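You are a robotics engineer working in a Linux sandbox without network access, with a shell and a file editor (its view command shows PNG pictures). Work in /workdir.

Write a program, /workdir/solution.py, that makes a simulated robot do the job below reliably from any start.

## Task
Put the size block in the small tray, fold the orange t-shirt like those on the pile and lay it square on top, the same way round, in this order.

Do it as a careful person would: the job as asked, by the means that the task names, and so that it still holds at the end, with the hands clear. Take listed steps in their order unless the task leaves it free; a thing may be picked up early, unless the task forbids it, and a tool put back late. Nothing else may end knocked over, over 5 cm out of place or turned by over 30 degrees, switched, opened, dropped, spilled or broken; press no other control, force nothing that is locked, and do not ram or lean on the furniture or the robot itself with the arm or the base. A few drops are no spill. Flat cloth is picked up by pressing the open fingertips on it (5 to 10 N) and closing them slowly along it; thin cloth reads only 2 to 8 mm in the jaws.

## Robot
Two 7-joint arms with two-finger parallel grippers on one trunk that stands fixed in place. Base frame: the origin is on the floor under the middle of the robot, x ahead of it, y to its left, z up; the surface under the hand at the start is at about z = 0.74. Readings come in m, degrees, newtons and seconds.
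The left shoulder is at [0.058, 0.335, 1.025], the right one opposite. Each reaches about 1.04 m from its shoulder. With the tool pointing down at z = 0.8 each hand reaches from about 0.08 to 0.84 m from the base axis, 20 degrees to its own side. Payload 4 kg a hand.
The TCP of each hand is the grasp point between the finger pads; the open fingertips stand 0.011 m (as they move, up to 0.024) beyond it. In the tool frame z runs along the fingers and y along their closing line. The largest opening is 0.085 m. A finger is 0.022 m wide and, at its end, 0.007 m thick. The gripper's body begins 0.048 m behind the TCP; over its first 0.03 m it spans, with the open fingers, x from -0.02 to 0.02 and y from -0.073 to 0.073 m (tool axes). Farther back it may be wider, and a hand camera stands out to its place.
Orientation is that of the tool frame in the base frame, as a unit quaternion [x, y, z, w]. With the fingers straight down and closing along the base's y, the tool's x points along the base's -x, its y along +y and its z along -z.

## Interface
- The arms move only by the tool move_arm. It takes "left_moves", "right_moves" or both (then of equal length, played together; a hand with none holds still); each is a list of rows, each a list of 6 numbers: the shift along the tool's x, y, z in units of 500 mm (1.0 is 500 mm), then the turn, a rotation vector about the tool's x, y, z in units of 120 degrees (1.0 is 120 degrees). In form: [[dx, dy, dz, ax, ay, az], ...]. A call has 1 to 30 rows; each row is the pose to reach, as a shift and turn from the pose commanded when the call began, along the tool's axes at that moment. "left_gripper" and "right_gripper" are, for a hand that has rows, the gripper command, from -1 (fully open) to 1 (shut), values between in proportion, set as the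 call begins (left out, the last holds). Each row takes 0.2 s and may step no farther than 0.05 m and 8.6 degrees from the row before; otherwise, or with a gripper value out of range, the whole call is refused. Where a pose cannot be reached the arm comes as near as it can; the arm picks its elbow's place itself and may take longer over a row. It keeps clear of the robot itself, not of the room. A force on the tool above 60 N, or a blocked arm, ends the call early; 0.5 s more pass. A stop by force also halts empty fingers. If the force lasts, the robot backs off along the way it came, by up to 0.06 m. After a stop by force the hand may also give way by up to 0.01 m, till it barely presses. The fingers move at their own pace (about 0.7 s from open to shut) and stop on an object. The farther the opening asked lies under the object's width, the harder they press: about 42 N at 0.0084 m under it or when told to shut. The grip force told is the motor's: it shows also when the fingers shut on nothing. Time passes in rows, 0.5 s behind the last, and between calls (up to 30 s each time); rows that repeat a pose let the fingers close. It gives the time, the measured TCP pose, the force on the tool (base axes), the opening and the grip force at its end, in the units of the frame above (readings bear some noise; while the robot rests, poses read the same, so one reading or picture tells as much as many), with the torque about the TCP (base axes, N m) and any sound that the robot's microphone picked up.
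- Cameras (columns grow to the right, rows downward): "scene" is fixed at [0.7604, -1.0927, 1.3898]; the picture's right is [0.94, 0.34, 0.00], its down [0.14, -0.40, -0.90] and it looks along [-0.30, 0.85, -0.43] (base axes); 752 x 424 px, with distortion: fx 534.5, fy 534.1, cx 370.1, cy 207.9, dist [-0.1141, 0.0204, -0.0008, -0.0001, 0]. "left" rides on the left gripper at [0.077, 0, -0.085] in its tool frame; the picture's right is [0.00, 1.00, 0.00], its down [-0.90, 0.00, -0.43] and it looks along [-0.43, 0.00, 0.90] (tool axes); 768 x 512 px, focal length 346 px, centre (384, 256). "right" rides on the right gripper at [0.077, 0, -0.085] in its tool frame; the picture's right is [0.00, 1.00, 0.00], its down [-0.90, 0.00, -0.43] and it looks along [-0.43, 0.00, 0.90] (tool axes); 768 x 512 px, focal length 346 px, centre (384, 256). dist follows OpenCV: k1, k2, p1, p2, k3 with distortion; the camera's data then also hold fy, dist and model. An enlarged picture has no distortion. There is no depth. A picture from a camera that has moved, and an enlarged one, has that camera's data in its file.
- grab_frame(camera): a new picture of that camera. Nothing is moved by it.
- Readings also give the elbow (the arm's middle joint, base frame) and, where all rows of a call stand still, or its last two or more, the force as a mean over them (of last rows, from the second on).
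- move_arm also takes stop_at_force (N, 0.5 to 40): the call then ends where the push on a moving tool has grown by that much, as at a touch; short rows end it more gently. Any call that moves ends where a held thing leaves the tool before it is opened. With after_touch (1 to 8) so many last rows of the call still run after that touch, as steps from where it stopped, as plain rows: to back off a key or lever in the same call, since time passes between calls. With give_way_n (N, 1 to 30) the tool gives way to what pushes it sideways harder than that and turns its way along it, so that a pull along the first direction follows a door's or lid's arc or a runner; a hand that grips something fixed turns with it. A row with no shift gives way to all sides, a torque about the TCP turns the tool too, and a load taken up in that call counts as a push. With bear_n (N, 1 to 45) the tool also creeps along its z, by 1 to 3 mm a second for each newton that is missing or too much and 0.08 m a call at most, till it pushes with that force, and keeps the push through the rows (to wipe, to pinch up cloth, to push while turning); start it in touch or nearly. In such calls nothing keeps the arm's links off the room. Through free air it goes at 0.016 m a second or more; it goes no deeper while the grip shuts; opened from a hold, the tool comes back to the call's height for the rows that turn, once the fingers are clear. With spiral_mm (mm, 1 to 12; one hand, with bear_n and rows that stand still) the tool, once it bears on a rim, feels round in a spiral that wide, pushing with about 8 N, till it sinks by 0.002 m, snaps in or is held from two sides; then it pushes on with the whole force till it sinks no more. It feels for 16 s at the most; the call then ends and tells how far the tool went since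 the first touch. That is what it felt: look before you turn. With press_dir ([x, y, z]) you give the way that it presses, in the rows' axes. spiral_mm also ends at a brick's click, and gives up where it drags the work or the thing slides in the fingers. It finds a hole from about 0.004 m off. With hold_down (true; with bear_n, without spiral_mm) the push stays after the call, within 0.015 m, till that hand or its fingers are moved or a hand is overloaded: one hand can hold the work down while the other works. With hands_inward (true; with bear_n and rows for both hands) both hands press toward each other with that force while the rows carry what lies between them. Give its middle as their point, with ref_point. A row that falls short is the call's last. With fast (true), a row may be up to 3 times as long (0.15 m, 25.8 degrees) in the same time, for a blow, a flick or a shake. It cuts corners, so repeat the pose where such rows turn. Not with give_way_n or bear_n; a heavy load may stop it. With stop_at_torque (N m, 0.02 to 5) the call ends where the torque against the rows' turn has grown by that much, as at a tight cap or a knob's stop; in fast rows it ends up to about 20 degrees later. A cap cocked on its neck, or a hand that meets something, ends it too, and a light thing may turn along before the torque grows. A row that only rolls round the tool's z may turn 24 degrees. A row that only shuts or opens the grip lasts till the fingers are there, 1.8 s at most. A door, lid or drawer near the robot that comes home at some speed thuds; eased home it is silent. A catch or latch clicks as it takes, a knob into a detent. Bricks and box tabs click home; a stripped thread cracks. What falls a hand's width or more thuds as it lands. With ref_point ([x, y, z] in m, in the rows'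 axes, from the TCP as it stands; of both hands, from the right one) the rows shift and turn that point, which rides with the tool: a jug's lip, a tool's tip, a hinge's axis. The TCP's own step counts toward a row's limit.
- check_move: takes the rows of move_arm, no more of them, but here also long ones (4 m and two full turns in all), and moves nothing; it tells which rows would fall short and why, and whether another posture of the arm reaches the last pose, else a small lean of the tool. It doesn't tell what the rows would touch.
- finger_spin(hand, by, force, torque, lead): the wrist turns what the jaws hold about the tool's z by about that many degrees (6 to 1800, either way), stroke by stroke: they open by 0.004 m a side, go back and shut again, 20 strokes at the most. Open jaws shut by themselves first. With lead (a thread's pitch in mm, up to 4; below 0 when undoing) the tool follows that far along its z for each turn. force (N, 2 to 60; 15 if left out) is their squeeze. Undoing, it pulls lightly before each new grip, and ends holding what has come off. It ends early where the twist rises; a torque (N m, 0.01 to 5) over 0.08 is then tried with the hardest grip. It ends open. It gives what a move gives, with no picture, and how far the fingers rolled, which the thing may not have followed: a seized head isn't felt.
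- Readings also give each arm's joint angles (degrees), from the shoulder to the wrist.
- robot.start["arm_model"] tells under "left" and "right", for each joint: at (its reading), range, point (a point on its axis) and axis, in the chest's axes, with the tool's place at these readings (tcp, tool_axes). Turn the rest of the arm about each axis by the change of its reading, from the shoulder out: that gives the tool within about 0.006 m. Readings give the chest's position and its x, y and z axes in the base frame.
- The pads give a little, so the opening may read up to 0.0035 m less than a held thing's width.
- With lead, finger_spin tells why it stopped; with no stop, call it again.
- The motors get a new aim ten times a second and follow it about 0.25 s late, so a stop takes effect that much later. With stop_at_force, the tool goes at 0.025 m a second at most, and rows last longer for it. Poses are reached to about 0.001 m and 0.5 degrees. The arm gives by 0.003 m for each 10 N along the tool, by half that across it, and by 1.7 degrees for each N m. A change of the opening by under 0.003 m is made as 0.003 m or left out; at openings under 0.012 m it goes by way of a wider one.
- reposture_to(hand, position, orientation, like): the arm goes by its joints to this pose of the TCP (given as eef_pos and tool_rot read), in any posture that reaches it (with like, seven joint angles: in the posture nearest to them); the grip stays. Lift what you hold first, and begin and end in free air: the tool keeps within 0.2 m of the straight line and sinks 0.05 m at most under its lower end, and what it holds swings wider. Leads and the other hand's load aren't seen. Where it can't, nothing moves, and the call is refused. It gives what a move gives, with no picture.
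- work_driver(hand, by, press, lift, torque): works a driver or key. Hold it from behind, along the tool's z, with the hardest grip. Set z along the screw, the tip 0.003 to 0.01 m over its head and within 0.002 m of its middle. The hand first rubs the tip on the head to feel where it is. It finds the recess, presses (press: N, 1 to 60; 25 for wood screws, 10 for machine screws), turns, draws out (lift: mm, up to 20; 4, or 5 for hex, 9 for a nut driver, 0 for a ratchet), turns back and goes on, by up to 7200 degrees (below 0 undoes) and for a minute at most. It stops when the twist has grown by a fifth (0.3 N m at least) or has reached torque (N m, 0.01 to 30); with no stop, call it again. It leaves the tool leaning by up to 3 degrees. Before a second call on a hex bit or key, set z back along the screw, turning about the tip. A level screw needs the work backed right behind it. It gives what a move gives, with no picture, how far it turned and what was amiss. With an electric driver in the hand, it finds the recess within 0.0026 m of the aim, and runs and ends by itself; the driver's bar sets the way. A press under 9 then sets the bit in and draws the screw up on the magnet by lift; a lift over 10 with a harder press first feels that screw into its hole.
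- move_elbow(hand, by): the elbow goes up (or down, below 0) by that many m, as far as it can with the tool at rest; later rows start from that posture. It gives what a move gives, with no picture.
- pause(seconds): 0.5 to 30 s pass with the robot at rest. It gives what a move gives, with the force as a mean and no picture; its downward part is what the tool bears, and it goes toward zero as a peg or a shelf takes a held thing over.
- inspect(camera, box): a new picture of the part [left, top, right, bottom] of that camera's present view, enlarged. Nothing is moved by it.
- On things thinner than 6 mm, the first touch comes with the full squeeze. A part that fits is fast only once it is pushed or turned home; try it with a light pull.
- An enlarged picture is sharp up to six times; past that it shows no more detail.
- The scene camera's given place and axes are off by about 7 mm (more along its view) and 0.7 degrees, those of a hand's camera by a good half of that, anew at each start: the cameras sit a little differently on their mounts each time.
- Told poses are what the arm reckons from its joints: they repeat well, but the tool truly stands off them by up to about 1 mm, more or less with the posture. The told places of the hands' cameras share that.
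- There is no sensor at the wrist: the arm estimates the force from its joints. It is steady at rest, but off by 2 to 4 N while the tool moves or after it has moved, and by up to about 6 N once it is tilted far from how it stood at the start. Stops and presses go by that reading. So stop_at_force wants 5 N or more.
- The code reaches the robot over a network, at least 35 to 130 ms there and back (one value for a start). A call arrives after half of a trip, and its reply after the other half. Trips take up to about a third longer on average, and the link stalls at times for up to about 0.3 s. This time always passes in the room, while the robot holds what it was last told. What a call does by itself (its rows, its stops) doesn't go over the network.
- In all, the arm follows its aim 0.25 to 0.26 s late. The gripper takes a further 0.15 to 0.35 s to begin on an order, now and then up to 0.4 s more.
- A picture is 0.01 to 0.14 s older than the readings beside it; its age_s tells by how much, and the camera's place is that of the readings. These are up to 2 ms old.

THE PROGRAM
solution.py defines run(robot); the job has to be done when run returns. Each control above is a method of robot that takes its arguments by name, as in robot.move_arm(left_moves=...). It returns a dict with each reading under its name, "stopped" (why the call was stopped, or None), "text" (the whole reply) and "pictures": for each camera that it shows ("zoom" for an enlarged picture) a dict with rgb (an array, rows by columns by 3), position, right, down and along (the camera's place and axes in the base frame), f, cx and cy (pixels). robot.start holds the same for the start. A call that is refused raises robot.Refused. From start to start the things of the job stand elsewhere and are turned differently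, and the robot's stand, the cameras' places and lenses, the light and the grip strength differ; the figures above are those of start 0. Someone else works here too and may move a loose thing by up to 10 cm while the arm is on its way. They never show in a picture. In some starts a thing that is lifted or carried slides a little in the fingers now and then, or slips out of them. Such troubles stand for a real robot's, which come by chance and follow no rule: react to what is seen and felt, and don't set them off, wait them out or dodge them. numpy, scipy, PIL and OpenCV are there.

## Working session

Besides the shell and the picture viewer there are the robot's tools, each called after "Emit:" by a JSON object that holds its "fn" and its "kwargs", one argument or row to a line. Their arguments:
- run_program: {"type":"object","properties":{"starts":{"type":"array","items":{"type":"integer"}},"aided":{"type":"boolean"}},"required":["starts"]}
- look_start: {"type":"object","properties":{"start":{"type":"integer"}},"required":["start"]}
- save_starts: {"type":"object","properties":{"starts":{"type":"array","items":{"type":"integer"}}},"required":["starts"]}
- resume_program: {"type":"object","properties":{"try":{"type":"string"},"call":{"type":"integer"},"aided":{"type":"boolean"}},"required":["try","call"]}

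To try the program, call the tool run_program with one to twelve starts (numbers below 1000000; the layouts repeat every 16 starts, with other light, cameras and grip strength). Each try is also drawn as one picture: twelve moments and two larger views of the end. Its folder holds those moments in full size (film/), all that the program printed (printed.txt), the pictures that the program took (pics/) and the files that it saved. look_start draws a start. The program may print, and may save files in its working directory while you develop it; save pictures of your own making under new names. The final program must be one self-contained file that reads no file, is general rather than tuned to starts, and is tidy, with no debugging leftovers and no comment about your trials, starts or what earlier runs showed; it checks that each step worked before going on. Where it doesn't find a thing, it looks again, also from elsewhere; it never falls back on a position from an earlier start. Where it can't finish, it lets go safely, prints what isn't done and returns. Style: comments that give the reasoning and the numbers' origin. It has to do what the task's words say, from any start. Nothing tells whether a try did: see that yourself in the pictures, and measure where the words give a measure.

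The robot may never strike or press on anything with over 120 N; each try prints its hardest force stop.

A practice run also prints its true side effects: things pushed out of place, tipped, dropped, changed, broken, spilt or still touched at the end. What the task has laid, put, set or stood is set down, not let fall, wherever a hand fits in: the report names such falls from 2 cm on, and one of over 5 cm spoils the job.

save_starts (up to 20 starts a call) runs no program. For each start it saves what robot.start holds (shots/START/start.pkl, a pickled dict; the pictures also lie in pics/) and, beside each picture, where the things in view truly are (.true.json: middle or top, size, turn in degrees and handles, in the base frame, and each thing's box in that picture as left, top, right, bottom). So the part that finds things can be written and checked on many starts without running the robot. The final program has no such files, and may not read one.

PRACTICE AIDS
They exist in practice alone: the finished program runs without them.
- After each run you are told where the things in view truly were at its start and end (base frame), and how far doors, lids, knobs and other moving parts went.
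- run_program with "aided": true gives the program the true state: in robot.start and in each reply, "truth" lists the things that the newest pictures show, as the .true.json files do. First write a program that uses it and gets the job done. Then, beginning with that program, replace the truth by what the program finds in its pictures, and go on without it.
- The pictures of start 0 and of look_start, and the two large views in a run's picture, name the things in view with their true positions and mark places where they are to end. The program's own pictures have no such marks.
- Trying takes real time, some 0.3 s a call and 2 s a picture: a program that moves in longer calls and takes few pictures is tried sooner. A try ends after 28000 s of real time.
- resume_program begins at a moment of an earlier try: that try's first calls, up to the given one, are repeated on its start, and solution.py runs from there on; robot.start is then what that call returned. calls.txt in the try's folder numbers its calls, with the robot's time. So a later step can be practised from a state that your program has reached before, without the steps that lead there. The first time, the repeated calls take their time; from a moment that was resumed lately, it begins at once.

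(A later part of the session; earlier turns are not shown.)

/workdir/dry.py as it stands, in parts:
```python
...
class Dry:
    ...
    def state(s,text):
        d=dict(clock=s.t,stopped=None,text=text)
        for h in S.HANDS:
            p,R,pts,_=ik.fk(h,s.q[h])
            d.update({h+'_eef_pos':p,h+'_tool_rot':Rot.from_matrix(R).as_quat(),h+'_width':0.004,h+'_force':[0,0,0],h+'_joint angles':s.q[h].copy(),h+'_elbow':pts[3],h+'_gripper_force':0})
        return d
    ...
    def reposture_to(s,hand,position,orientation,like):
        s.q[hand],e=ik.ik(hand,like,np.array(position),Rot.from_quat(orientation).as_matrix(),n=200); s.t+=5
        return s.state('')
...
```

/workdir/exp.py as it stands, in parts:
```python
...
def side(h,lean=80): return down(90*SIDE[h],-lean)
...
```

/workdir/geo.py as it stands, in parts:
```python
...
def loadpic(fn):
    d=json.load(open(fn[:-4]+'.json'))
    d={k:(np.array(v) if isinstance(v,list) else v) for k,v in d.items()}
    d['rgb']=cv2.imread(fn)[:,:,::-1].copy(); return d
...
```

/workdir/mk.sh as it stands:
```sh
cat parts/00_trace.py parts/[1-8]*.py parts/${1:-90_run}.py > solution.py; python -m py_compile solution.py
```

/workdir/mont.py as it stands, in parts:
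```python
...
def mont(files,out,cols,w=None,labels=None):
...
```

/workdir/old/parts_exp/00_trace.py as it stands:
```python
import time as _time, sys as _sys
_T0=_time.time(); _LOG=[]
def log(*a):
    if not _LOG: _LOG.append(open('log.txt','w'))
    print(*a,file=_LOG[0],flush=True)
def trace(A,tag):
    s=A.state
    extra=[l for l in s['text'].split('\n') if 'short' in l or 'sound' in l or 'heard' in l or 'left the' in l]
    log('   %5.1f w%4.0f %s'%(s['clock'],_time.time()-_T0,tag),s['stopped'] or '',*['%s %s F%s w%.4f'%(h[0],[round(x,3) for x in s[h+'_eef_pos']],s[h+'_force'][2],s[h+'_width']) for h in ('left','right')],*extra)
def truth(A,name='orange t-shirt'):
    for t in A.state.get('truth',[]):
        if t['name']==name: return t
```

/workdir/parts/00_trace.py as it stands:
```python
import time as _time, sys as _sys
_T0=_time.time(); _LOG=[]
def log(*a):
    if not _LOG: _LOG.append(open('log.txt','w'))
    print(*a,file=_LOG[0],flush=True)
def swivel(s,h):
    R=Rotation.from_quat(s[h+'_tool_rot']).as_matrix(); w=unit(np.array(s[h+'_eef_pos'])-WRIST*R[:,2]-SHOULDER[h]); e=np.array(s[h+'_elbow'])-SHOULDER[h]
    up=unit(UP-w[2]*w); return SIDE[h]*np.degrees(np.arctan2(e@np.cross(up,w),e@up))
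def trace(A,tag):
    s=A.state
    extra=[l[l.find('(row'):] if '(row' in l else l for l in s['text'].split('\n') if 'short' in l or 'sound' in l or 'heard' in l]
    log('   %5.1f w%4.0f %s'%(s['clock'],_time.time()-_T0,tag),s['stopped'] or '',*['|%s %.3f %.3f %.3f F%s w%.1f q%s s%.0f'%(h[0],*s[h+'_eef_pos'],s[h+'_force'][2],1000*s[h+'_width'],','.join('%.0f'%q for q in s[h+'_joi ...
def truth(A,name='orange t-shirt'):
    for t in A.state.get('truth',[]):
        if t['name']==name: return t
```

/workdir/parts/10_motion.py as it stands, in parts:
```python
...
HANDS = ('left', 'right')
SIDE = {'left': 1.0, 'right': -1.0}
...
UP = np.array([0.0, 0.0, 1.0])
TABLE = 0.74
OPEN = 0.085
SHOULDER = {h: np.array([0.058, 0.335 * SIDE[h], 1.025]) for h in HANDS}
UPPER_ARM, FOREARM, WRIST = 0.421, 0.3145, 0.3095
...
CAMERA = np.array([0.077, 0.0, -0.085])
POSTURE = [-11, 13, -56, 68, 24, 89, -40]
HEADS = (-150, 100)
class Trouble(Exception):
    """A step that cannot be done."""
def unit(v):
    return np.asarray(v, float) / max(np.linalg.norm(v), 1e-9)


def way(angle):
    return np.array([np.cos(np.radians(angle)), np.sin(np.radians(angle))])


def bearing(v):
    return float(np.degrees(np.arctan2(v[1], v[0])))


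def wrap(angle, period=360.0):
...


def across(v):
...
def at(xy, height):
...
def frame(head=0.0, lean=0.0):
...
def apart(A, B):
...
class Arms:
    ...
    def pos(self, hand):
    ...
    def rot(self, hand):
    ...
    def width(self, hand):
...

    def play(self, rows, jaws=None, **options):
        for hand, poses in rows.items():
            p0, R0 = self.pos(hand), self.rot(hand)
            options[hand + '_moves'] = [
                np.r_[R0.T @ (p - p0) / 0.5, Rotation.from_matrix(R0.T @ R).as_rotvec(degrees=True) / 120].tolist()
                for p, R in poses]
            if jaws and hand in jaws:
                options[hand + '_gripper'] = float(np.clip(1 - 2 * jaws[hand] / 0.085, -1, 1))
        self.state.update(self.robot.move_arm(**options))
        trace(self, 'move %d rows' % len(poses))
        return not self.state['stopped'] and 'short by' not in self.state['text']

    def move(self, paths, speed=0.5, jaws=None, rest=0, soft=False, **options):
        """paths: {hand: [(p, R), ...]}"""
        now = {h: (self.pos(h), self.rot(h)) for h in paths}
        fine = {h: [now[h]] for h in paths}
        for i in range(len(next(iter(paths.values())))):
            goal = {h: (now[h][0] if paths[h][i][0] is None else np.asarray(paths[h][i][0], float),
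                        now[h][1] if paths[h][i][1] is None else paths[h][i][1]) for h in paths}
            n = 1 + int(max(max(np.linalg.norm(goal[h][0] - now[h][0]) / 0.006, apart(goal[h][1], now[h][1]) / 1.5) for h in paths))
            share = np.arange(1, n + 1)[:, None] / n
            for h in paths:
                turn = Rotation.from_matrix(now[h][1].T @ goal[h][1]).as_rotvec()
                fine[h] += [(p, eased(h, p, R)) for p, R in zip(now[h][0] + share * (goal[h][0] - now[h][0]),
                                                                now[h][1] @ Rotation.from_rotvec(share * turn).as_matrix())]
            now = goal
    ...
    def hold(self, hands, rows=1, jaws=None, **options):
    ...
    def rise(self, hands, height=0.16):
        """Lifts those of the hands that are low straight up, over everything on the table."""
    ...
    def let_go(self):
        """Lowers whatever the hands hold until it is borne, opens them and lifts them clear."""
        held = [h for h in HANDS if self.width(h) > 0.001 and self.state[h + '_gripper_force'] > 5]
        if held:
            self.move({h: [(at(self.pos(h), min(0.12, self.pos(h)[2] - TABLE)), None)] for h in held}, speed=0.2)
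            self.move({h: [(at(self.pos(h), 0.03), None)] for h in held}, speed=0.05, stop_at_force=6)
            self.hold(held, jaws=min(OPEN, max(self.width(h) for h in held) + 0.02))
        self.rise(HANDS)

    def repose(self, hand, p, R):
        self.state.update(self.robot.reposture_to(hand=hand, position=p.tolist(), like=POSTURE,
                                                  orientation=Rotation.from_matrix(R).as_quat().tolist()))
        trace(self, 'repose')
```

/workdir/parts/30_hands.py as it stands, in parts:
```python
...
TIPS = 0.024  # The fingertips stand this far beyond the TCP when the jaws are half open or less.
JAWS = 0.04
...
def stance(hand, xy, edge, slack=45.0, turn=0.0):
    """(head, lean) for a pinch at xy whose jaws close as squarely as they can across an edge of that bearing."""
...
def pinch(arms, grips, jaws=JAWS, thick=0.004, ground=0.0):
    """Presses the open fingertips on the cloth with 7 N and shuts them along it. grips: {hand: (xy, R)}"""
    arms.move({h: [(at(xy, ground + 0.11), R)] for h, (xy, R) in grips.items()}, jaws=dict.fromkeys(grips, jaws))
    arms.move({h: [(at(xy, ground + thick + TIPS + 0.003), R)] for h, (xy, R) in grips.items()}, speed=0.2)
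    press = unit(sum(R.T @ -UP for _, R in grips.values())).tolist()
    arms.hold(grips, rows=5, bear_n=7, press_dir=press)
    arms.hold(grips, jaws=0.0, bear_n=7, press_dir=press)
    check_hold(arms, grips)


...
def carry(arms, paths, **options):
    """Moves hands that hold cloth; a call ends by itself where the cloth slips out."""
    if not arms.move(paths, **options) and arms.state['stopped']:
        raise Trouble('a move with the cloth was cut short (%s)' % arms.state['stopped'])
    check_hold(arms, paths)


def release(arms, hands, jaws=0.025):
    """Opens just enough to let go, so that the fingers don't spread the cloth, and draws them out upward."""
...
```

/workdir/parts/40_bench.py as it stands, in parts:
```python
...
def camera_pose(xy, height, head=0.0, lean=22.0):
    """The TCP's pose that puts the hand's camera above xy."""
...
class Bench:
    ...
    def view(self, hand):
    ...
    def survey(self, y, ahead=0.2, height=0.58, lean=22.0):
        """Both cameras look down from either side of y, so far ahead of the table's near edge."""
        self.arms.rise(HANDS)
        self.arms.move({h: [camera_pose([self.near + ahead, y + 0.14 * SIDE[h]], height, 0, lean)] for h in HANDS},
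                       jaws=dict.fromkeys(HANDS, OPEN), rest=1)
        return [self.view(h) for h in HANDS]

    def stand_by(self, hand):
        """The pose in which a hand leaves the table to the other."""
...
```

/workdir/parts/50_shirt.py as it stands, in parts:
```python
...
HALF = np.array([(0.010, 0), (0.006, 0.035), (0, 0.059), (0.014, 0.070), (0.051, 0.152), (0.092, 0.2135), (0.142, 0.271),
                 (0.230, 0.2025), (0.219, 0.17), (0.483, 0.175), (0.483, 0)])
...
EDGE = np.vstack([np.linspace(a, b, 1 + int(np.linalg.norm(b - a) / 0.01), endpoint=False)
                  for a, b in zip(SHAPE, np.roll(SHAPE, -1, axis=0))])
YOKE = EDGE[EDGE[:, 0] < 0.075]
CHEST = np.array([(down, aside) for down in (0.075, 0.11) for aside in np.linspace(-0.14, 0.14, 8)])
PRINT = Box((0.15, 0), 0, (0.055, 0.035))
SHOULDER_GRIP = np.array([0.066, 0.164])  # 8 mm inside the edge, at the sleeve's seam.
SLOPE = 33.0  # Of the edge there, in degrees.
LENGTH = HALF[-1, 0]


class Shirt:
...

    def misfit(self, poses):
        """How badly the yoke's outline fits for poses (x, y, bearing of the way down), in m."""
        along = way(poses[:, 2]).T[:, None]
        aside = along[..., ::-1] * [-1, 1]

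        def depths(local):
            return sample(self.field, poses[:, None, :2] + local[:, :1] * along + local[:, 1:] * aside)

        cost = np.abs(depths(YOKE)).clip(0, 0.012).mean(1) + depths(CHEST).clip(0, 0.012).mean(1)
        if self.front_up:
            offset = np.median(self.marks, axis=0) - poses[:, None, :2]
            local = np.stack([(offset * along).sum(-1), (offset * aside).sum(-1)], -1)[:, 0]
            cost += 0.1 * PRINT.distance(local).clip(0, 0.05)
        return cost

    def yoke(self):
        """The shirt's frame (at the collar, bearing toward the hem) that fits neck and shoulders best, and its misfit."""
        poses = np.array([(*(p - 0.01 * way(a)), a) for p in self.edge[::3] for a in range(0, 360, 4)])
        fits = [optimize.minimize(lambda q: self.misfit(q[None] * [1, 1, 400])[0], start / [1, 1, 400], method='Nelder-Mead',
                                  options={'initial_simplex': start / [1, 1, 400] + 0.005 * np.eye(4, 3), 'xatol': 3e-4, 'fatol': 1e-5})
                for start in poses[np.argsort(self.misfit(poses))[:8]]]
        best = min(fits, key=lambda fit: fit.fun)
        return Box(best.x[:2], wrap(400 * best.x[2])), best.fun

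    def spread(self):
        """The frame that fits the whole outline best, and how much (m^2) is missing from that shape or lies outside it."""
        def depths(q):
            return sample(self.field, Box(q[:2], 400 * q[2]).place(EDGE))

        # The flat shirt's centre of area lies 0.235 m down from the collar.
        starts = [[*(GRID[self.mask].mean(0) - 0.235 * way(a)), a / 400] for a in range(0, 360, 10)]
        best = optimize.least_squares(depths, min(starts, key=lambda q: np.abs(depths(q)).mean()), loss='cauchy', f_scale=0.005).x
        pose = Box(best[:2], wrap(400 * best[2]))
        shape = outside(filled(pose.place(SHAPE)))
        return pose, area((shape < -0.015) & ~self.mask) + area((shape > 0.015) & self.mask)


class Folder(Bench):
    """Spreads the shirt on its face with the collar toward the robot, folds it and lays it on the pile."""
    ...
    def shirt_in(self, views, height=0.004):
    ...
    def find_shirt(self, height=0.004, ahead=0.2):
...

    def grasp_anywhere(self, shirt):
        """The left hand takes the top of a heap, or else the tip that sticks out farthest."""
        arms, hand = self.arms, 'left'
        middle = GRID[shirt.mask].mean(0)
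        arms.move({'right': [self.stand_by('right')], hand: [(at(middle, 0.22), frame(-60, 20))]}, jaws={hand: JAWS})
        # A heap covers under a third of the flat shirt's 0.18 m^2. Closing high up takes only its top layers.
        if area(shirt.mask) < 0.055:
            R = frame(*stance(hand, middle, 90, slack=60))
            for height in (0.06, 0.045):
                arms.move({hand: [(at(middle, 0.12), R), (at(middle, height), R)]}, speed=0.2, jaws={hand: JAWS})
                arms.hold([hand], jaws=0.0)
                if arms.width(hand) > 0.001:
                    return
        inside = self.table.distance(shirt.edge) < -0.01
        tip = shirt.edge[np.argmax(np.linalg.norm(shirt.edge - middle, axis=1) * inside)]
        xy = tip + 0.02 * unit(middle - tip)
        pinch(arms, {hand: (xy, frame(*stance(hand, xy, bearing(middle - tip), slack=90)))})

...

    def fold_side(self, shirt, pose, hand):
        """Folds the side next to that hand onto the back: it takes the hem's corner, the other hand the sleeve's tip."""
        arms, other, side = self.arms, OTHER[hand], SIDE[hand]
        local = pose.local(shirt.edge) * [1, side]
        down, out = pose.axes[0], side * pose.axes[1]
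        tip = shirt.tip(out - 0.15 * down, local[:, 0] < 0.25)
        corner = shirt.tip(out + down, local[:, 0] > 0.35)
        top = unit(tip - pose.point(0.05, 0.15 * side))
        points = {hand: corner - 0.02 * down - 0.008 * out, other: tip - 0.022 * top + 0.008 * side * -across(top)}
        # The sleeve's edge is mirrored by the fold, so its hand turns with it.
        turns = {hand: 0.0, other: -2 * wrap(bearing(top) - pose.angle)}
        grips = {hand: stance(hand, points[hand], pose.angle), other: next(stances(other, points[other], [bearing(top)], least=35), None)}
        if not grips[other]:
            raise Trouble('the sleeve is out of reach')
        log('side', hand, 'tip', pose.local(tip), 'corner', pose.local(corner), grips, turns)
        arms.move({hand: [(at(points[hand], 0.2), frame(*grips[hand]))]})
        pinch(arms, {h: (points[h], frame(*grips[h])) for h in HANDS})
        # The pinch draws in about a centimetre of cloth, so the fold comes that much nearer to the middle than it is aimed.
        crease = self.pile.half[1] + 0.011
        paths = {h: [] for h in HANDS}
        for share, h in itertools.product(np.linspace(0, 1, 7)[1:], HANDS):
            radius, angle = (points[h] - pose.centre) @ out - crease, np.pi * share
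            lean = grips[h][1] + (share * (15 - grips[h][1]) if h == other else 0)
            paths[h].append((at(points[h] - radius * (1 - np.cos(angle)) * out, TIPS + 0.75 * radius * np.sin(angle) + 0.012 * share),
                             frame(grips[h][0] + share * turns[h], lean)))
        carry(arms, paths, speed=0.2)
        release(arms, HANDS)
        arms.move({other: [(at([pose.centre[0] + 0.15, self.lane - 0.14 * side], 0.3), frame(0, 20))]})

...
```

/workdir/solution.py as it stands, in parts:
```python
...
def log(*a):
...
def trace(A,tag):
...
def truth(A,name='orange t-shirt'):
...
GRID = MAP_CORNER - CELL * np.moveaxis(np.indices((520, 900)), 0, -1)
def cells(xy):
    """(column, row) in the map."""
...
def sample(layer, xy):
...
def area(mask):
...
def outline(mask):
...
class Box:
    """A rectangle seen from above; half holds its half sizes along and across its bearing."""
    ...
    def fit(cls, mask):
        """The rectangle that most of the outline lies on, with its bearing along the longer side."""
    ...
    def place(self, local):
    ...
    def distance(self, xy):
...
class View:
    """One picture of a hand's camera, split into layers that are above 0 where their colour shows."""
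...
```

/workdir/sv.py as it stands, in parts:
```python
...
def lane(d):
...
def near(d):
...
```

```bash
cd /workdir; python - <<'E'
p='parts/10_motion.py'; s=open(p).read()
s=s.replace("POSTURE = [-11, 13, -56, 68, 24, 89, -40]","POSTURE = [-24, 26, -96, 75, 46, 97, -61]")
s=s.replace('''    def play(self, rows,''','''    def holds(self, hand):
        return self.width(hand) > 0.0007 and self.state[hand + '_gripper_force'] > 5

    def swing_out(self, hand):
        """Keeps the elbow swung outward by 30 to 80 degrees about the line from shoulder to wrist.

        Left to itself it wanders inward; the upper arm then circles the vertical and winds joint 1 to its end.
        """
        along = unit(self.pos(hand) - WRIST * self.rot(hand)[:, 2] - SHOULDER[hand])
        top = unit(UP - along[2] * along)
        elbow = self.state[hand + '_elbow'] - SHOULDER[hand]
        up, out = elbow @ top, SIDE[hand] * elbow @ np.cross(top, along)
        swing = np.degrees(np.arctan2(out, up))
        if (swing < 3 or self.state[hand + '_joint angles'][1] < 0) and self.pos(hand)[2] > TABLE + 0.3 and not self.holds(hand):
            self.repose(hand, self.pos(hand), self.rot(hand))
        elif swing > 0 and not 30 < swing < 80 and self.pos(hand)[2] > TABLE + 0.09:
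            by = (np.hypot(up, out) * np.cos(np.radians(50)) - up) * top[2]
            self.state.update(self.robot.move_elbow(hand=hand, by=float(np.sign(by) * max(abs(by), 0.02))))
            trace(self, 'elbow %.3f' % by)

    def play(self, rows,''')
s=s.replace('''        """paths: {hand: [(p, R), ...]}"""
''','''        """paths: {hand: [(p, R), ...]}"""
        for hand in paths:
            if not self.holds(hand):
                self.swing_out(hand)
''')
s=s.replace("held = [h for h in HANDS if self.width(h) > 0.001 and self.state[h + '_gripper_force'] > 5]","held = [h for h in HANDS if self.holds(h)]")
s=s.replace('''        self.state.update(self.robot.reposture_to(hand=hand, position=p.tolist(), like=POSTURE,
                                                  orientation=Rotation.from_matrix(R).as_quat().tolist()))
        trace(self, 'repose')''','''        like = POSTURE[:6] + [POSTURE[6] - SIDE[hand] * bearing(R[:, 1] @ [[0, -1], [-1, 0], [0, 0]] * [1, -1])]
        try:
            self.state.update(self.robot.reposture_to(hand=hand, position=p.tolist(), like=like,
                                                      orientation=Rotation.from_matrix(R).as_quat().tolist()))
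        except self.robot.Refused as refusal:
            log('refused', refusal)
        trace(self, 'repose')''')
s=s.replace("like = POSTURE[:6] + [POSTURE[6] - SIDE[hand] * bearing(R[:, 1] @ [[0, -1], [-1, 0], [0, 0]] * [1, -1])]","like = POSTURE[:6] + [POSTURE[6] - SIDE[hand] * wrap(bearing(R[:, 1]) + 90)]")
open(p,'w').write(s)

p='parts/40_bench.py'; s=open(p).read()
s=s.replace('''        self.arms.rise(HANDS)
        self.arms.move({h: [camera_pose([self.near + ahead, y + 0.14 * SIDE[h]], height, 0, lean)] for h in HANDS},
                       jaws=dict.fromkeys(HANDS, OPEN), rest=1)
''','''        poses = {h: camera_pose([self.near + ahead, y + 0.14 * SIDE[h]], height, 0, lean) for h in HANDS}
        self.arms.rise(HANDS)
        # Turning a hand on its way up would draw the elbow inward.
        if any(self.arms.pos(h)[2] < TABLE + 0.3 and apart(self.arms.rot(h), poses[h][1]) > 45 for h in HANDS):
            self.arms.move({h: [(poses[h][0] + [0, 0.04 * SIDE[h], -0.1], None)] for h in HANDS})
        self.arms.move({h: [poses[h]] for h in HANDS}, jaws=dict.fromkeys(HANDS, OPEN), rest=1)
''')
open(p,'w').write(s)

p='parts/30_hands.py'; s=open(p).read()
s=s.replace('''    arms.move({h: [(at(xy, ground + 0.11), R)] for h, (xy, R) in grips.items()}, jaws=dict.fromkeys(grips, jaws))
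    arms.move({h: [(at(xy, ground + thick + TIPS + 0.003), R)] for h, (xy, R) in grips.items()}, speed=0.2)
''','''    arms.move({h: [(at(xy, ground + 0.11), R)] for h, (xy, R) in grips.items()}, jaws=dict.fromkeys(grips, jaws))
    if not arms.move({h: [(at(xy, ground + thick + TIPS + 0.003), R)] for h, (xy, R) in grips.items()}, speed=0.2):
        raise Trouble('the hands did not get to the cloth')
''')
s=s.replace('''    if not arms.move(paths, **options) and arms.state['stopped']:
        raise Trouble('a move with the cloth was cut short (%s)' % arms.state['stopped'])
''','''    if not arms.move(paths, **options):
        raise Trouble('a move with the cloth was cut short (%s)' % (arms.state['stopped'] or 'out of reach'))
''')
open(p,'w').write(s)

p='parts/50_shirt.py'; s=open(p).read()
a=s.index("YOKE = EDGE"); b=s.index("PRINT = ")
s=s[:a]+'''# Parts to look for, each as (a point of its outline, its outline, points that lie within the cloth).
YOKE = (HALF[0], EDGE[EDGE[:, 0] < 0.075], np.array(list(itertools.product((0.075, 0.11), np.linspace(-0.14, 0.14, 8)))))
HEM = (HALF[-1], EDGE[EDGE[:, 0] > 0.39], np.array(list(itertools.product((0.39, 0.44), np.linspace(-0.14, 0.14, 8)))))
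CORNER = (HALF[-2], EDGE[(EDGE > [0.39, 0.08]).all(1)], np.array(list(itertools.product((0.39, 0.44), (0.08, 0.13)))))
'''+s[b:]
a=s.index("    def misfit(self"); b=s.index("    def spread(self")
s=s[:a]+'''    def misfit(self, part, poses):
        """How badly a part fits in poses (x, y, bearing of the way down), in m."""
        along = way(poses[:, 2]).T[:, None]
        aside = along[..., ::-1] * [-1, 1]

        def depths(local):
            return sample(self.field, poses[:, None, :2] + local[:, :1] * along + local[:, 1:] * aside)

        cost = np.abs(depths(part[1])).clip(0, 0.012).mean(1) + depths(part[2]).clip(0, 0.012).mean(1)
        if self.front_up and part is YOKE:
            offset = np.median(self.marks, axis=0) - poses[:, None, :2]
            local = np.stack([(offset * along).sum(-1), (offset * aside).sum(-1)], -1)[:, 0]
            cost += 0.1 * PRINT.distance(local).clip(0, 0.05)
        return cost

    def match(self, part):
        """The shirt's frame (at the collar, bearing toward the hem) in which a part fits the outline best, and its misfit."""
        poses = np.vstack([np.c_[self.edge[::3] - Box((0, 0), a).place(part[0]), np.full(len(self.edge[::3]), a)] for a in range(0, 360, 4)])

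        def pose(q):
            return np.r_[q[:2] - Box((0, 0), 400 * q[2]).place(part[0]), 400 * q[2]]

        starts = [np.r_[Box(p[:2], p[2]).place(part[0]), p[2] / 400] for p in poses[np.argsort(self.misfit(part, poses))[:8]]]
        best = min((optimize.minimize(lambda q: self.misfit(part, pose(q)[None])[0], start, method='Nelder-Mead',
                                      options={'initial_simplex': start + 0.005 * np.eye(4, 3), 'xatol': 3e-4, 'fatol': 1e-5})
                    for start in starts), key=lambda fit: fit.fun)
        return Box(pose(best.x)[:2], wrap(400 * best.x[2])), best.fun

    def straight(self, start, direction):
        """How far the outline runs on from a point in a direction, within 8 mm of that line."""
        steps = np.arange(0.05, 0.36, 0.005)
        off = np.abs(sample(self.field, start + steps[:, None] * direction)) > 0.008
        return steps[off.argmax()] if off.any() else steps[-1]

'''+s[b:]
a=s.index("    def grasp_anywhere"); b=s.index("    def fold_side")
s=s[:a]+'''    def grasp_heap(self, shirt):
        """The left hand takes the top of a heap. Closing high up, it gets only the top layers."""
        arms, hand = self.arms, 'left'
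        middle = GRID[shirt.mask].mean(0)
        R = frame(*stance(hand, middle, 90, slack=60))
        arms.move({'right': [self.stand_by('right')], hand: [(at(middle, 0.22), R)]}, jaws={hand: JAWS})
        for height in (0.06, 0.045, 0.032):
            arms.move({hand: [(at(middle, 0.12), R), (at(middle, height), R)]}, speed=0.2, jaws={hand: JAWS})
            arms.hold([hand], jaws=0.0)
            if arms.width(hand) > 0.001:
                return
        raise Trouble('the heap could not be grasped')

    def grasp_tip(self, shirt, tip):
        """The left hand pinches a tip of the outline."""
        inward = unit(GRID[shirt.mask & (np.linalg.norm(GRID - tip, axis=-1) < 0.05)].mean(0) - tip)
        xy = tip + 0.02 * inward
        R = frame(*stance('left', xy, bearing(inward) + 90, slack=90))
        self.arms.move({'right': [self.stand_by('right')], 'left': [(at(xy, 0.22), R)]})
        pinch(self.arms, {'left': (xy, R)})

    def lay_by_trail(self):
        """Lets the shirt hang from the left hand and draws it out on the table; the right takes the tip that trails.

        That tip hung lowest: it is a sleeve or a corner of the hem. Held by two such corners and drawn over
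        the table, the shirt lies folded just once, along the line between them.
        """
        arms = self.arms
        x, R = max(self.near + 0.2, 0.46), frame(-90, 20)
        # The longest line across the shirt measures 0.56 m. Flatter than 45 degrees, the way down doesn't pile it up.
        carry(arms, {'left': [(at(arms.pos('left'), 0.25), None), (at([x, self.lane - 0.2], 0.6), R)]}, speed=0.3, soft=True, rest=3)
        carry(arms, {'left': [(at([x, self.lane + 0.33], 0.16), R)]}, speed=0.25)
        arms.move({'right': [camera_pose([x - 0.08, self.lane - 0.12], 0.45)]}, jaws={'right': OPEN}, rest=1)
        shirt = self.shirt_in([self.view('right')])
        if not shirt:
            raise Trouble('the trailing tip was not seen')
        tip = shirt.tip([0, -1])
        xy = tip + 0.018 * unit(GRID[shirt.mask & (np.linalg.norm(GRID - tip, axis=-1) < 0.05)].mean(0) - tip)
        grips = {'left': (-90, 20), 'right': stance('right', xy, 90, slack=30)}
        log('TRAIL', tip, truth(arms) and truth(arms)['own_corners'])
        pinch(arms, {'right': (xy, frame(*grips['right']))})
        self.lay(grips, np.linalg.norm(arms.pos('left') - arms.pos('right')), 0.38, taut=True)

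    def lay(self, grips, span, hang, goal=90, beyond=0.06, twist=0.0, back=0.0, taut=False):
        """Lifts the shirt, held by both hands with those (head, lean), till it hangs free, and draws it onto the table.

        span: between the hands; hang: of the cloth below them; beyond: how far it will reach past them;
        goal: bearing from the right hand to the left, 90 to draw it toward the robot, 0 or 180 to draw it sideways;
        twist, back: degrees by which each hand turns inward on the way up, and back at the end; taut: feel for the span.
        """
        arms = self.arms
        start, gap = (arms.pos('left') + arms.pos('right'))[:2] / 2, arms.pos('left') - arms.pos('right')
        line, half = 90 + wrap(bearing(gap) - 90), span / 2
        if goal == 90:
            end, away = np.array([self.collar_x + beyond, self.lane]), way(0)
            # The hands stay 7 cm from the wall.
            run = min(hang + 0.05, self.near + 2 * self.table.half[0] - 0.07 - end[0])
        else:
            # The far hand is highest on its own side.
            away, run = way(90 if goal == 0 else -90), hang + 0.05
            end = np.array([self.near + 0.27, self.lane]) - (0.24 - beyond) * away
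        # Cameras that face each other need a lean to stay apart.
        leans = {h: 15 * (abs(wrap(grips[h][0] - line - 90 - 90 * SIDE[h])) < 60) for h in HANDS}

        def both(*stops):
            """stops: (middle between the hands, height, share of the turn, degrees by which the hands have turned back)"""
            return {h: [(at(middle + SIDE[h] * half * way(line + share * (goal - line)), height),
                         frame(grips[h][0] + share * (goal - line - SIDE[h] * twist) + SIDE[h] * undone,
                               grips[h][1] + share * (leans[h] - grips[h][1])))
                        for middle, height, share, undone in stops] for h in HANDS}

        def rising(*shares):
            return [(start + s * (end + 0.28 * away - start), 0.2 + s * (hang - 0.14), s, 0) for s in shares]

        top = end + run * away, hang + 0.055, 1, 0
        lift = (start, max(0.11, *(arms.pos(h)[2] - TABLE for h in HANDS)), 0, 0)
        if taut:
            carry(arms, both(lift, *rising(0.5, 1)), speed=0.3, soft=True)
            half += 0.06
            arms.move(both(*rising(1)), speed=0.05, stop_at_force=5)
            half = np.linalg.norm(arms.pos('left') - arms.pos('right')) / 2 - 0.012
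            log('  taut', span, 2 * half, arms.state['left_force'], arms.state['right_force'])
            carry(arms, both(*rising(1), top), speed=0.25, soft=True, rest=1)
        else:
            carry(arms, both(lift, *rising(0.25, 0.5, 0.75, 1), top), speed=0.3, soft=True, rest=2)
        # Down at 45 degrees, the cloth is laid as fast as it is drawn.
        carry(arms, both((end + 0.14 * away, 0.14, 1, 0), (end + 0.025 * away, 0.033, 1, back), (end, 0.028, 1, back)), speed=0.2)
        release(arms, HANDS)

    def lay_by_edge(self, a, b, hang):
        """Takes a straight edge at its ends a and b, the cloth lying to the left of the way from a to b, and lays it."""
        along = unit(b - a)
        ends = sorted((p + 0.012 * across(along) for p in (a + 0.02 * along, b - 0.02 * along)), key=lambda p: -p[1])
        points, line = dict(zip(HANDS, ends)), bearing(ends[0] - ends[1])
        grips = {h: stance(h, points[h], line, slack=30, turn=90 - line) for h in HANDS}
        log('edge', points, line, grips)
        pinch(self.arms, {h: (points[h], frame(*grips[h])) for h in HANDS})
        self.lay(grips, np.linalg.norm(ends[0] - ends[1]) - 0.004, hang, beyond=0.02)

    def lay_by_shoulders(self, yoke, front_up):
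        """Lifts the shirt by its shoulders and draws it onto the table, on its face and with the collar toward the robot.

        Where that would cross the arms, it is given a quarter turn first, and the hands change shoulders next time.
        """
        # The side of the shirt that goes to the left hand, and the bearing of the line from the right hand to the left.
        mirror = -1 if front_up else 1
        line, goal = 90 + wrap(yoke.angle + 90 * mirror - 90), 90
        if abs(line - 90) > 105:
            mirror, line = -mirror, 90 + wrap(line + 90)
            goal = 0 if line < 90 else 180
        points = {h: yoke.place(SHOULDER_GRIP * [1, mirror * SIDE[h]]) for h in HANDS}
        # Turning the hands swings the sleeves by 55 degrees toward the side that will lie uppermost, so that they don't get under it.
        twist = (55 if goal == 90 else -55) - mirror * SLOPE
        grips = {h: stance(h, points[h], line - SIDE[h] * mirror * SLOPE, slack=30, turn=goal - line - SIDE[h] * twist) for h in HANDS}
        log('shoulders', points, line, goal, grips, twist)
        pinch(self.arms, {h: (points[h], frame(*grips[h])) for h in HANDS})
        self.lay(grips, 2 * SHOULDER_GRIP[1] - 0.006, LENGTH - SHOULDER_GRIP[0], goal, SHOULDER_GRIP[0], twist, 15 if goal == 90 else -15)

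    def spread_out(self, attempts=9):
        """Works the shirt until it lies flat on its face. Returns it and its frame."""
        for attempt in range(attempts + 1):
            try:
                shirt = self.find_shirt()
                (yoke, yoke_off), (hem, hem_off), (corner, corner_off) = (shirt.match(part) for part in (YOKE, HEM, CORNER))
                pose, amiss = shirt.spread()
                size = area(shirt.mask)
                log('SHIRT area %.3f front %s yoke %.4f hem %.4f corner %.4f amiss %.4f' % (size, shirt.front_up, yoke_off, hem_off, corner_off, amiss),
                    'pose', pose.centre, round(pose.angle, 1), 'truth', truth(self.arms) and truth(self.arms)['own_corners'])
                if amiss < 0.004 and not shirt.front_up and abs(pose.angle) < 12 and pose.centre[0] < self.collar_x + 0.04:
                    return shirt, pose
                if attempt == attempts:
                    break
                if size < 0.045:
                    if VARIANT == 2:
                        middle = GRID[shirt.mask].mean(0)
                        self.grasp_tip(shirt, shirt.edge[np.argmax(np.linalg.norm(shirt.edge - middle, axis=1))])
                    else:
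                        self.grasp_heap(shirt)
                    self.lay_by_trail()
                elif yoke_off < 0.003 and size > 0.07:
                    self.lay_by_shoulders(yoke, shirt.front_up)
                elif amiss < 0.012:
                    self.lay_by_shoulders(pose, shirt.front_up)
                elif hem_off < 0.003:
                    self.lay_by_edge(*hem.place(HALF[-2] * [[1, -1], [1, 1]]), LENGTH - 0.012)
                else:
                    tip = corner.place(HALF[-2])
                    runs = [min(shirt.straight(tip, -axis), 0.3) for axis in corner.axes]
                    log('runs', runs)
                    if VARIANT == 0 and max(runs) > 0.2:
                        ends = (tip, tip - runs[0] * corner.axes[0]) if runs[0] > runs[1] else (tip - runs[1] * corner.axes[1], tip)
                        self.lay_by_edge(*ends, LENGTH - 0.012)
                    else:
                        self.grasp_tip(shirt, shirt.edge[np.linalg.norm(shirt.edge - tip, axis=1).argmin()])
                        self.lay_by_trail()
            except Trouble as trouble:
                log('trouble', trouble)
                self.arms.let_go()
        raise Trouble('the shirt could not be spread out')

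'''+s[b:]
s=s.replace("LENGTH = HALF[-1, 0]","LENGTH = HALF[-1, 0]\nVARIANT = 0")
open(p,'w').write(s)
E
sh mk.sh; cat > t5.py <<'E'
import glob,time,cv2,numpy as np,re,sys
import solution as S
from geo import loadpic
from mont import mont
from sv import surveys,lane,near
np.set_printoptions(precision=3,suppress=True)
def draw(shirt,parts,x1,y1,w=0.72,h=0.64):
    im=np.zeros(shirt.mask.shape+(3,),np.uint8); im[shirt.mask]=(0,80,160)
    c=np.round(S.cells(shirt.marks)).astype(int); im[c[:,1],c[:,0]]=255
    for b,part,col in parts:
        for q in np.round(S.cells(b.place(part[1]))).astype(int): cv2.circle(im,tuple(q.tolist()),2,col,-1)
    a=S.cells([x1,y1]).astype(int)
    return im[a[1]:a[1]+int(h/0.002),a[0]:a[0]+int(w/0.002)]
def folder(d):
    F=S.Folder.__new__(S.Folder); L=open(d+'/log.txt').read().split('\n')
    n=lambda l:[float(x) for x in re.findall(r'-?\d+\.?\d*',l)]
    t=n([l for l in L if l.startswith('table')][0]); F.table=S.Box(((t[0]+t[2])/2,(t[1]+t[3])/2),0,((t[2]-t[0])/2,(t[3]-t[1])/2))
    p=n([l for l in L if l.startswith('pile')][-1]); F.pile=S.Box(p[:2],p[2],np.array(p[3:5])+0.004); F.pile_top=0.062
    return F
if __name__=='__main__':
  ims=[];lab=[]
  for s,ns in ((33,(140,179,204,229,253,289)),(35,(147,183)),(38,(223,248,261)),(40,(178,215)),(47,(141,))):
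    d=f'runs/020_start{s}'; F=folder(d)
    for n in ns:
        views=[S.View(loadpic(f),0.085) for f in (f'{d}/pics/{n-1:03d}_left.png',f'{d}/pics/{n:03d}_right.png')]
        t=time.time(); sh=F.shirt_in(views); m=[sh.match(p) for p in (S.YOKE,S.HEM,S.CORNER)]
        c=m[2][0]; tip=c.place(S.HALF[-2])
        print(s,n,'%.3f'%S.area(sh.mask),np.array([x[1] for x in m])*1000,np.array([sh.straight(tip,-a) for a in c.axes]),'%.1f'%(time.time()-t))
        ims.append(draw(sh,zip([x[0] for x in m],(S.YOKE,S.HEM,S.CORNER),((0,255,0),(255,255,0),(255,0,255))),near(d)+0.62,lane(d)+0.36)); lab.append(f'{s} {n}')
  mont(ims,'v/a.png',7,w=250,labels=lab)
E
python t5.py
```

```text
33 140 0.085 [6.296 3.214 1.409] [0.24 0.16] 0.5
33 179 0.072 [5.879 3.448 0.967] [0.165 0.15 ] 0.5
33 204 0.072 [6.346 3.705 3.974] [0.22  0.065] 0.5
33 229 0.079 [5.779 3.232 0.86 ] [0.25  0.235] 0.5
33 253 0.123 [6.893 2.295 0.533] [0.345 0.29 ] 0.6
33 289 0.067 [9.087 3.902 2.039] [0.16 0.1 ] 0.6
35 147 0.102 [6.193 3.589 4.676] [0.05 0.15] 0.6
35 183 0.042 [6.804 5.367 3.374] [0.07  0.115] 0.5
38 223 0.093 [5.611 4.568 3.481] [0.1   0.155] 0.6
38 248 0.115 [2.273 3.707 3.514] [0.115 0.06 ] 0.4
38 261 0.151 [5.345 5.041 1.114] [0.16 0.12] 0.4
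40 178 0.083 [5.7   4.051 3.476] [0.075 0.075] 0.3
40 215 0.059 [5.015 5.566 1.934] [0.095 0.14 ] 0.3
47 141 0.077 [7.888 3.611 0.739] [0.25 0.3 ] 0.4
```

View /workdir/v/a.png

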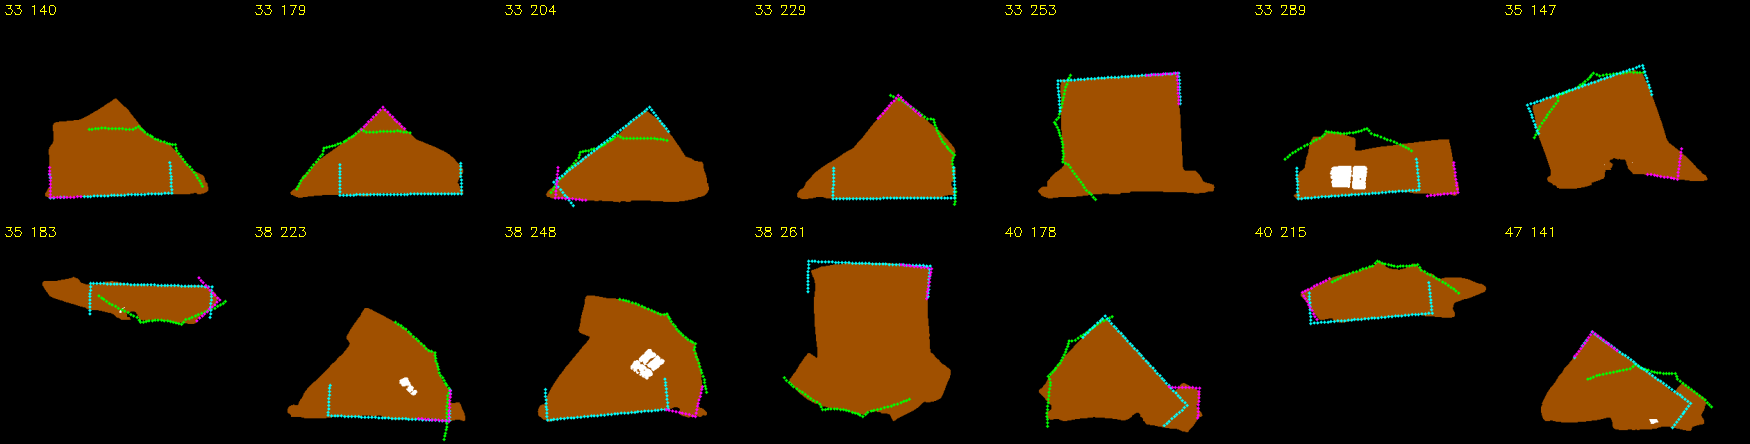

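```bash
cd /workdir; python - <<'E'
p='parts/50_shirt.py'; s=open(p).read()
a=s.index("# Parts to look for"); b=s.index("PRINT = ")
s=s[:a]+'''YOKE = EDGE[EDGE[:, 0] < 0.075]
CHEST = np.array(list(itertools.product((0.075, 0.11), np.linspace(-0.14, 0.14, 8))))
'''+s[b:]
a=s.index("    def misfit(self"); b=s.index("    def spread(self")
s=s[:a]+'''    def misfit(self, poses):
        """How badly the yoke's outline fits for poses (x, y, bearing of the way down), in m."""
        along = way(poses[:, 2]).T[:, None]
        aside = along[..., ::-1] * [-1, 1]

        def depths(local):
            return sample(self.field, poses[:, None, :2] + local[:, :1] * along + local[:, 1:] * aside)

        cost = np.abs(depths(YOKE)).clip(0, 0.012).mean(1) + depths(CHEST).clip(0, 0.012).mean(1)
        if self.front_up:
            offset = np.median(self.marks, axis=0) - poses[:, None, :2]
            local = np.stack([(offset * along).sum(-1), (offset * aside).sum(-1)], -1)[:, 0]
            cost += 0.1 * PRINT.distance(local).clip(0, 0.05)
        return cost

    def yoke(self):
        """The shirt's frame (at the collar, bearing toward the hem) that fits neck and shoulders best, and its misfit."""
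        poses = np.array([(*(p - 0.01 * way(a)), a) for p in self.edge[::3] for a in range(0, 360, 4)])
        fits = [optimize.minimize(lambda q: self.misfit(q[None] * [1, 1, 400])[0], start / [1, 1, 400], method='Nelder-Mead',
                                  options={'initial_simplex': start / [1, 1, 400] + 0.005 * np.eye(4, 3), 'xatol': 3e-4, 'fatol': 1e-5})
                for start in poses[np.argsort(self.misfit(poses))[:8]]]
        best = min(fits, key=lambda fit: fit.fun)
        return Box(best.x[:2], wrap(400 * best.x[2])), best.fun

    def sides(self):
        """The outline's straight sides as (start, end, how many of these are right-angled corners), the cloth on their left."""
        points = cv2.approxPolyDP(self.edge.astype(np.float32), 0.009, True)[:, 0].astype(float)
        if cv2.contourArea(points.astype(np.float32), oriented=True) < 0:
            points = points[::-1]
        lines = [(a, b) for a, b in zip(points, np.roll(points, -1, axis=0)) if np.linalg.norm(b - a) > 0.06]
        square = [np.linalg.norm(d - a) < 0.04 and 62 < wrap(bearing(b - a) - bearing(d - c)) < 118
                  for (c, d), (a, b) in zip(lines[-1:] + lines, lines)]
        return [(a, b, first, last) for (a, b), first, last in zip(lines, square, square[1:] + square[:1])]

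'''+s[b:]
s=s.replace('''                (yoke, yoke_off), (hem, hem_off), (corner, corner_off) = (shirt.match(part) for part in (YOKE, HEM, CORNER))
''','''                yoke, yoke_off = shirt.yoke()
                # The side that the hands held last is a fold, and the cloth's own edges lie beyond it.
                fold = shirt.edge[:, 0].min() + 0.11
                sides = [(a, b, first and a[0] > fold, last and b[0] > fold) for a, b, first, last in shirt.sides()]
                hems = [(a, b) for a, b, first, last in sides if first and last and 0.28 < np.linalg.norm(b - a) < 0.38]
                cornered = sorted((s for s in sides if s[2] or s[3]), key=lambda s: -np.linalg.norm(s[1] - s[0]))
''')
s=s.replace("""'SHIRT area %.3f front %s yoke %.4f hem %.4f corner %.4f amiss %.4f' % (size, shirt.front_up, yoke_off, hem_off, corner_off, amiss),""",
"""'SHIRT area %.3f front %s yoke %.4f hems %d corners %d amiss %.4f' % (size, shirt.front_up, yoke_off, len(hems), len(cornered), amiss),""")
a=s.index("                elif hem_off < 0.003:"); b=s.index("            except Trouble as trouble:\n                log('trouble', trouble)\n                self.arms.let_go()\n        raise Trouble('the shirt could not be spread")
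s=s[:a]+'''                elif hems:
                    self.lay_by_edge(*hems[0], LENGTH - 0.012)
                elif cornered:
                    a, b, first, _ = cornered[0]
                    length = min(np.linalg.norm(b - a), 0.3)
                    if VARIANT == 0 and length > 0.22:
                        self.lay_by_edge(*((a, a + length * unit(b - a)) if first else (b - length * unit(b - a), b)), LENGTH - 0.012)
                    else:
                        self.grasp_tip(shirt, a if first else b)
                        self.lay_by_trail()
                else:
                    self.grasp_tip(shirt, shirt.tip([1, 0]))
                    self.lay_by_trail()
'''+s[b:]
open(p,'w').write(s)
E
sh mk.sh; python - <<'E'
s=open('/workdir/t5.py').read()
a=s.index("def draw"); b=s.index("def folder")
s=s[:a]+'''def draw(shirt,x1,y1,w=0.72,h=0.64):
    im=np.zeros(shirt.mask.shape+(3,),np.uint8); im[shirt.mask]=(0,80,160)
    P=lambda p:tuple(np.round(S.cells(p)).astype(int).tolist())
    c=np.round(S.cells(shirt.marks)).astype(int); im[c[:,1],c[:,0]]=255
    yoke,off=shirt.yoke()
    if off<0.004:
        for q in yoke.place(S.YOKE): cv2.circle(im,P(q),2,(0,255,0),-1)
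    for a,b,f,l in shirt.sides():
        cv2.line(im,P(a),P(b),(255,255,0),1)
        if f: cv2.circle(im,P(a),5,(255,0,255),2)
    a=S.cells([x1,y1]).astype(int)
    return im[a[1]:a[1]+int(h/0.002),a[0]:a[0]+int(w/0.002)]
'''+s[b:]
a=s.index("        t=time.time()"); b=s.index("  mont(")
s=s[:a]+'''        sh=F.shirt_in(views); ims.append(draw(sh,near(d)+0.62,lane(d)+0.36)); lab.append(f'{s} {n}')
'''+s[b:]
open('/workdir/t5.py','w').write(s)
E
python t5.py
```

```text
(no output)
```

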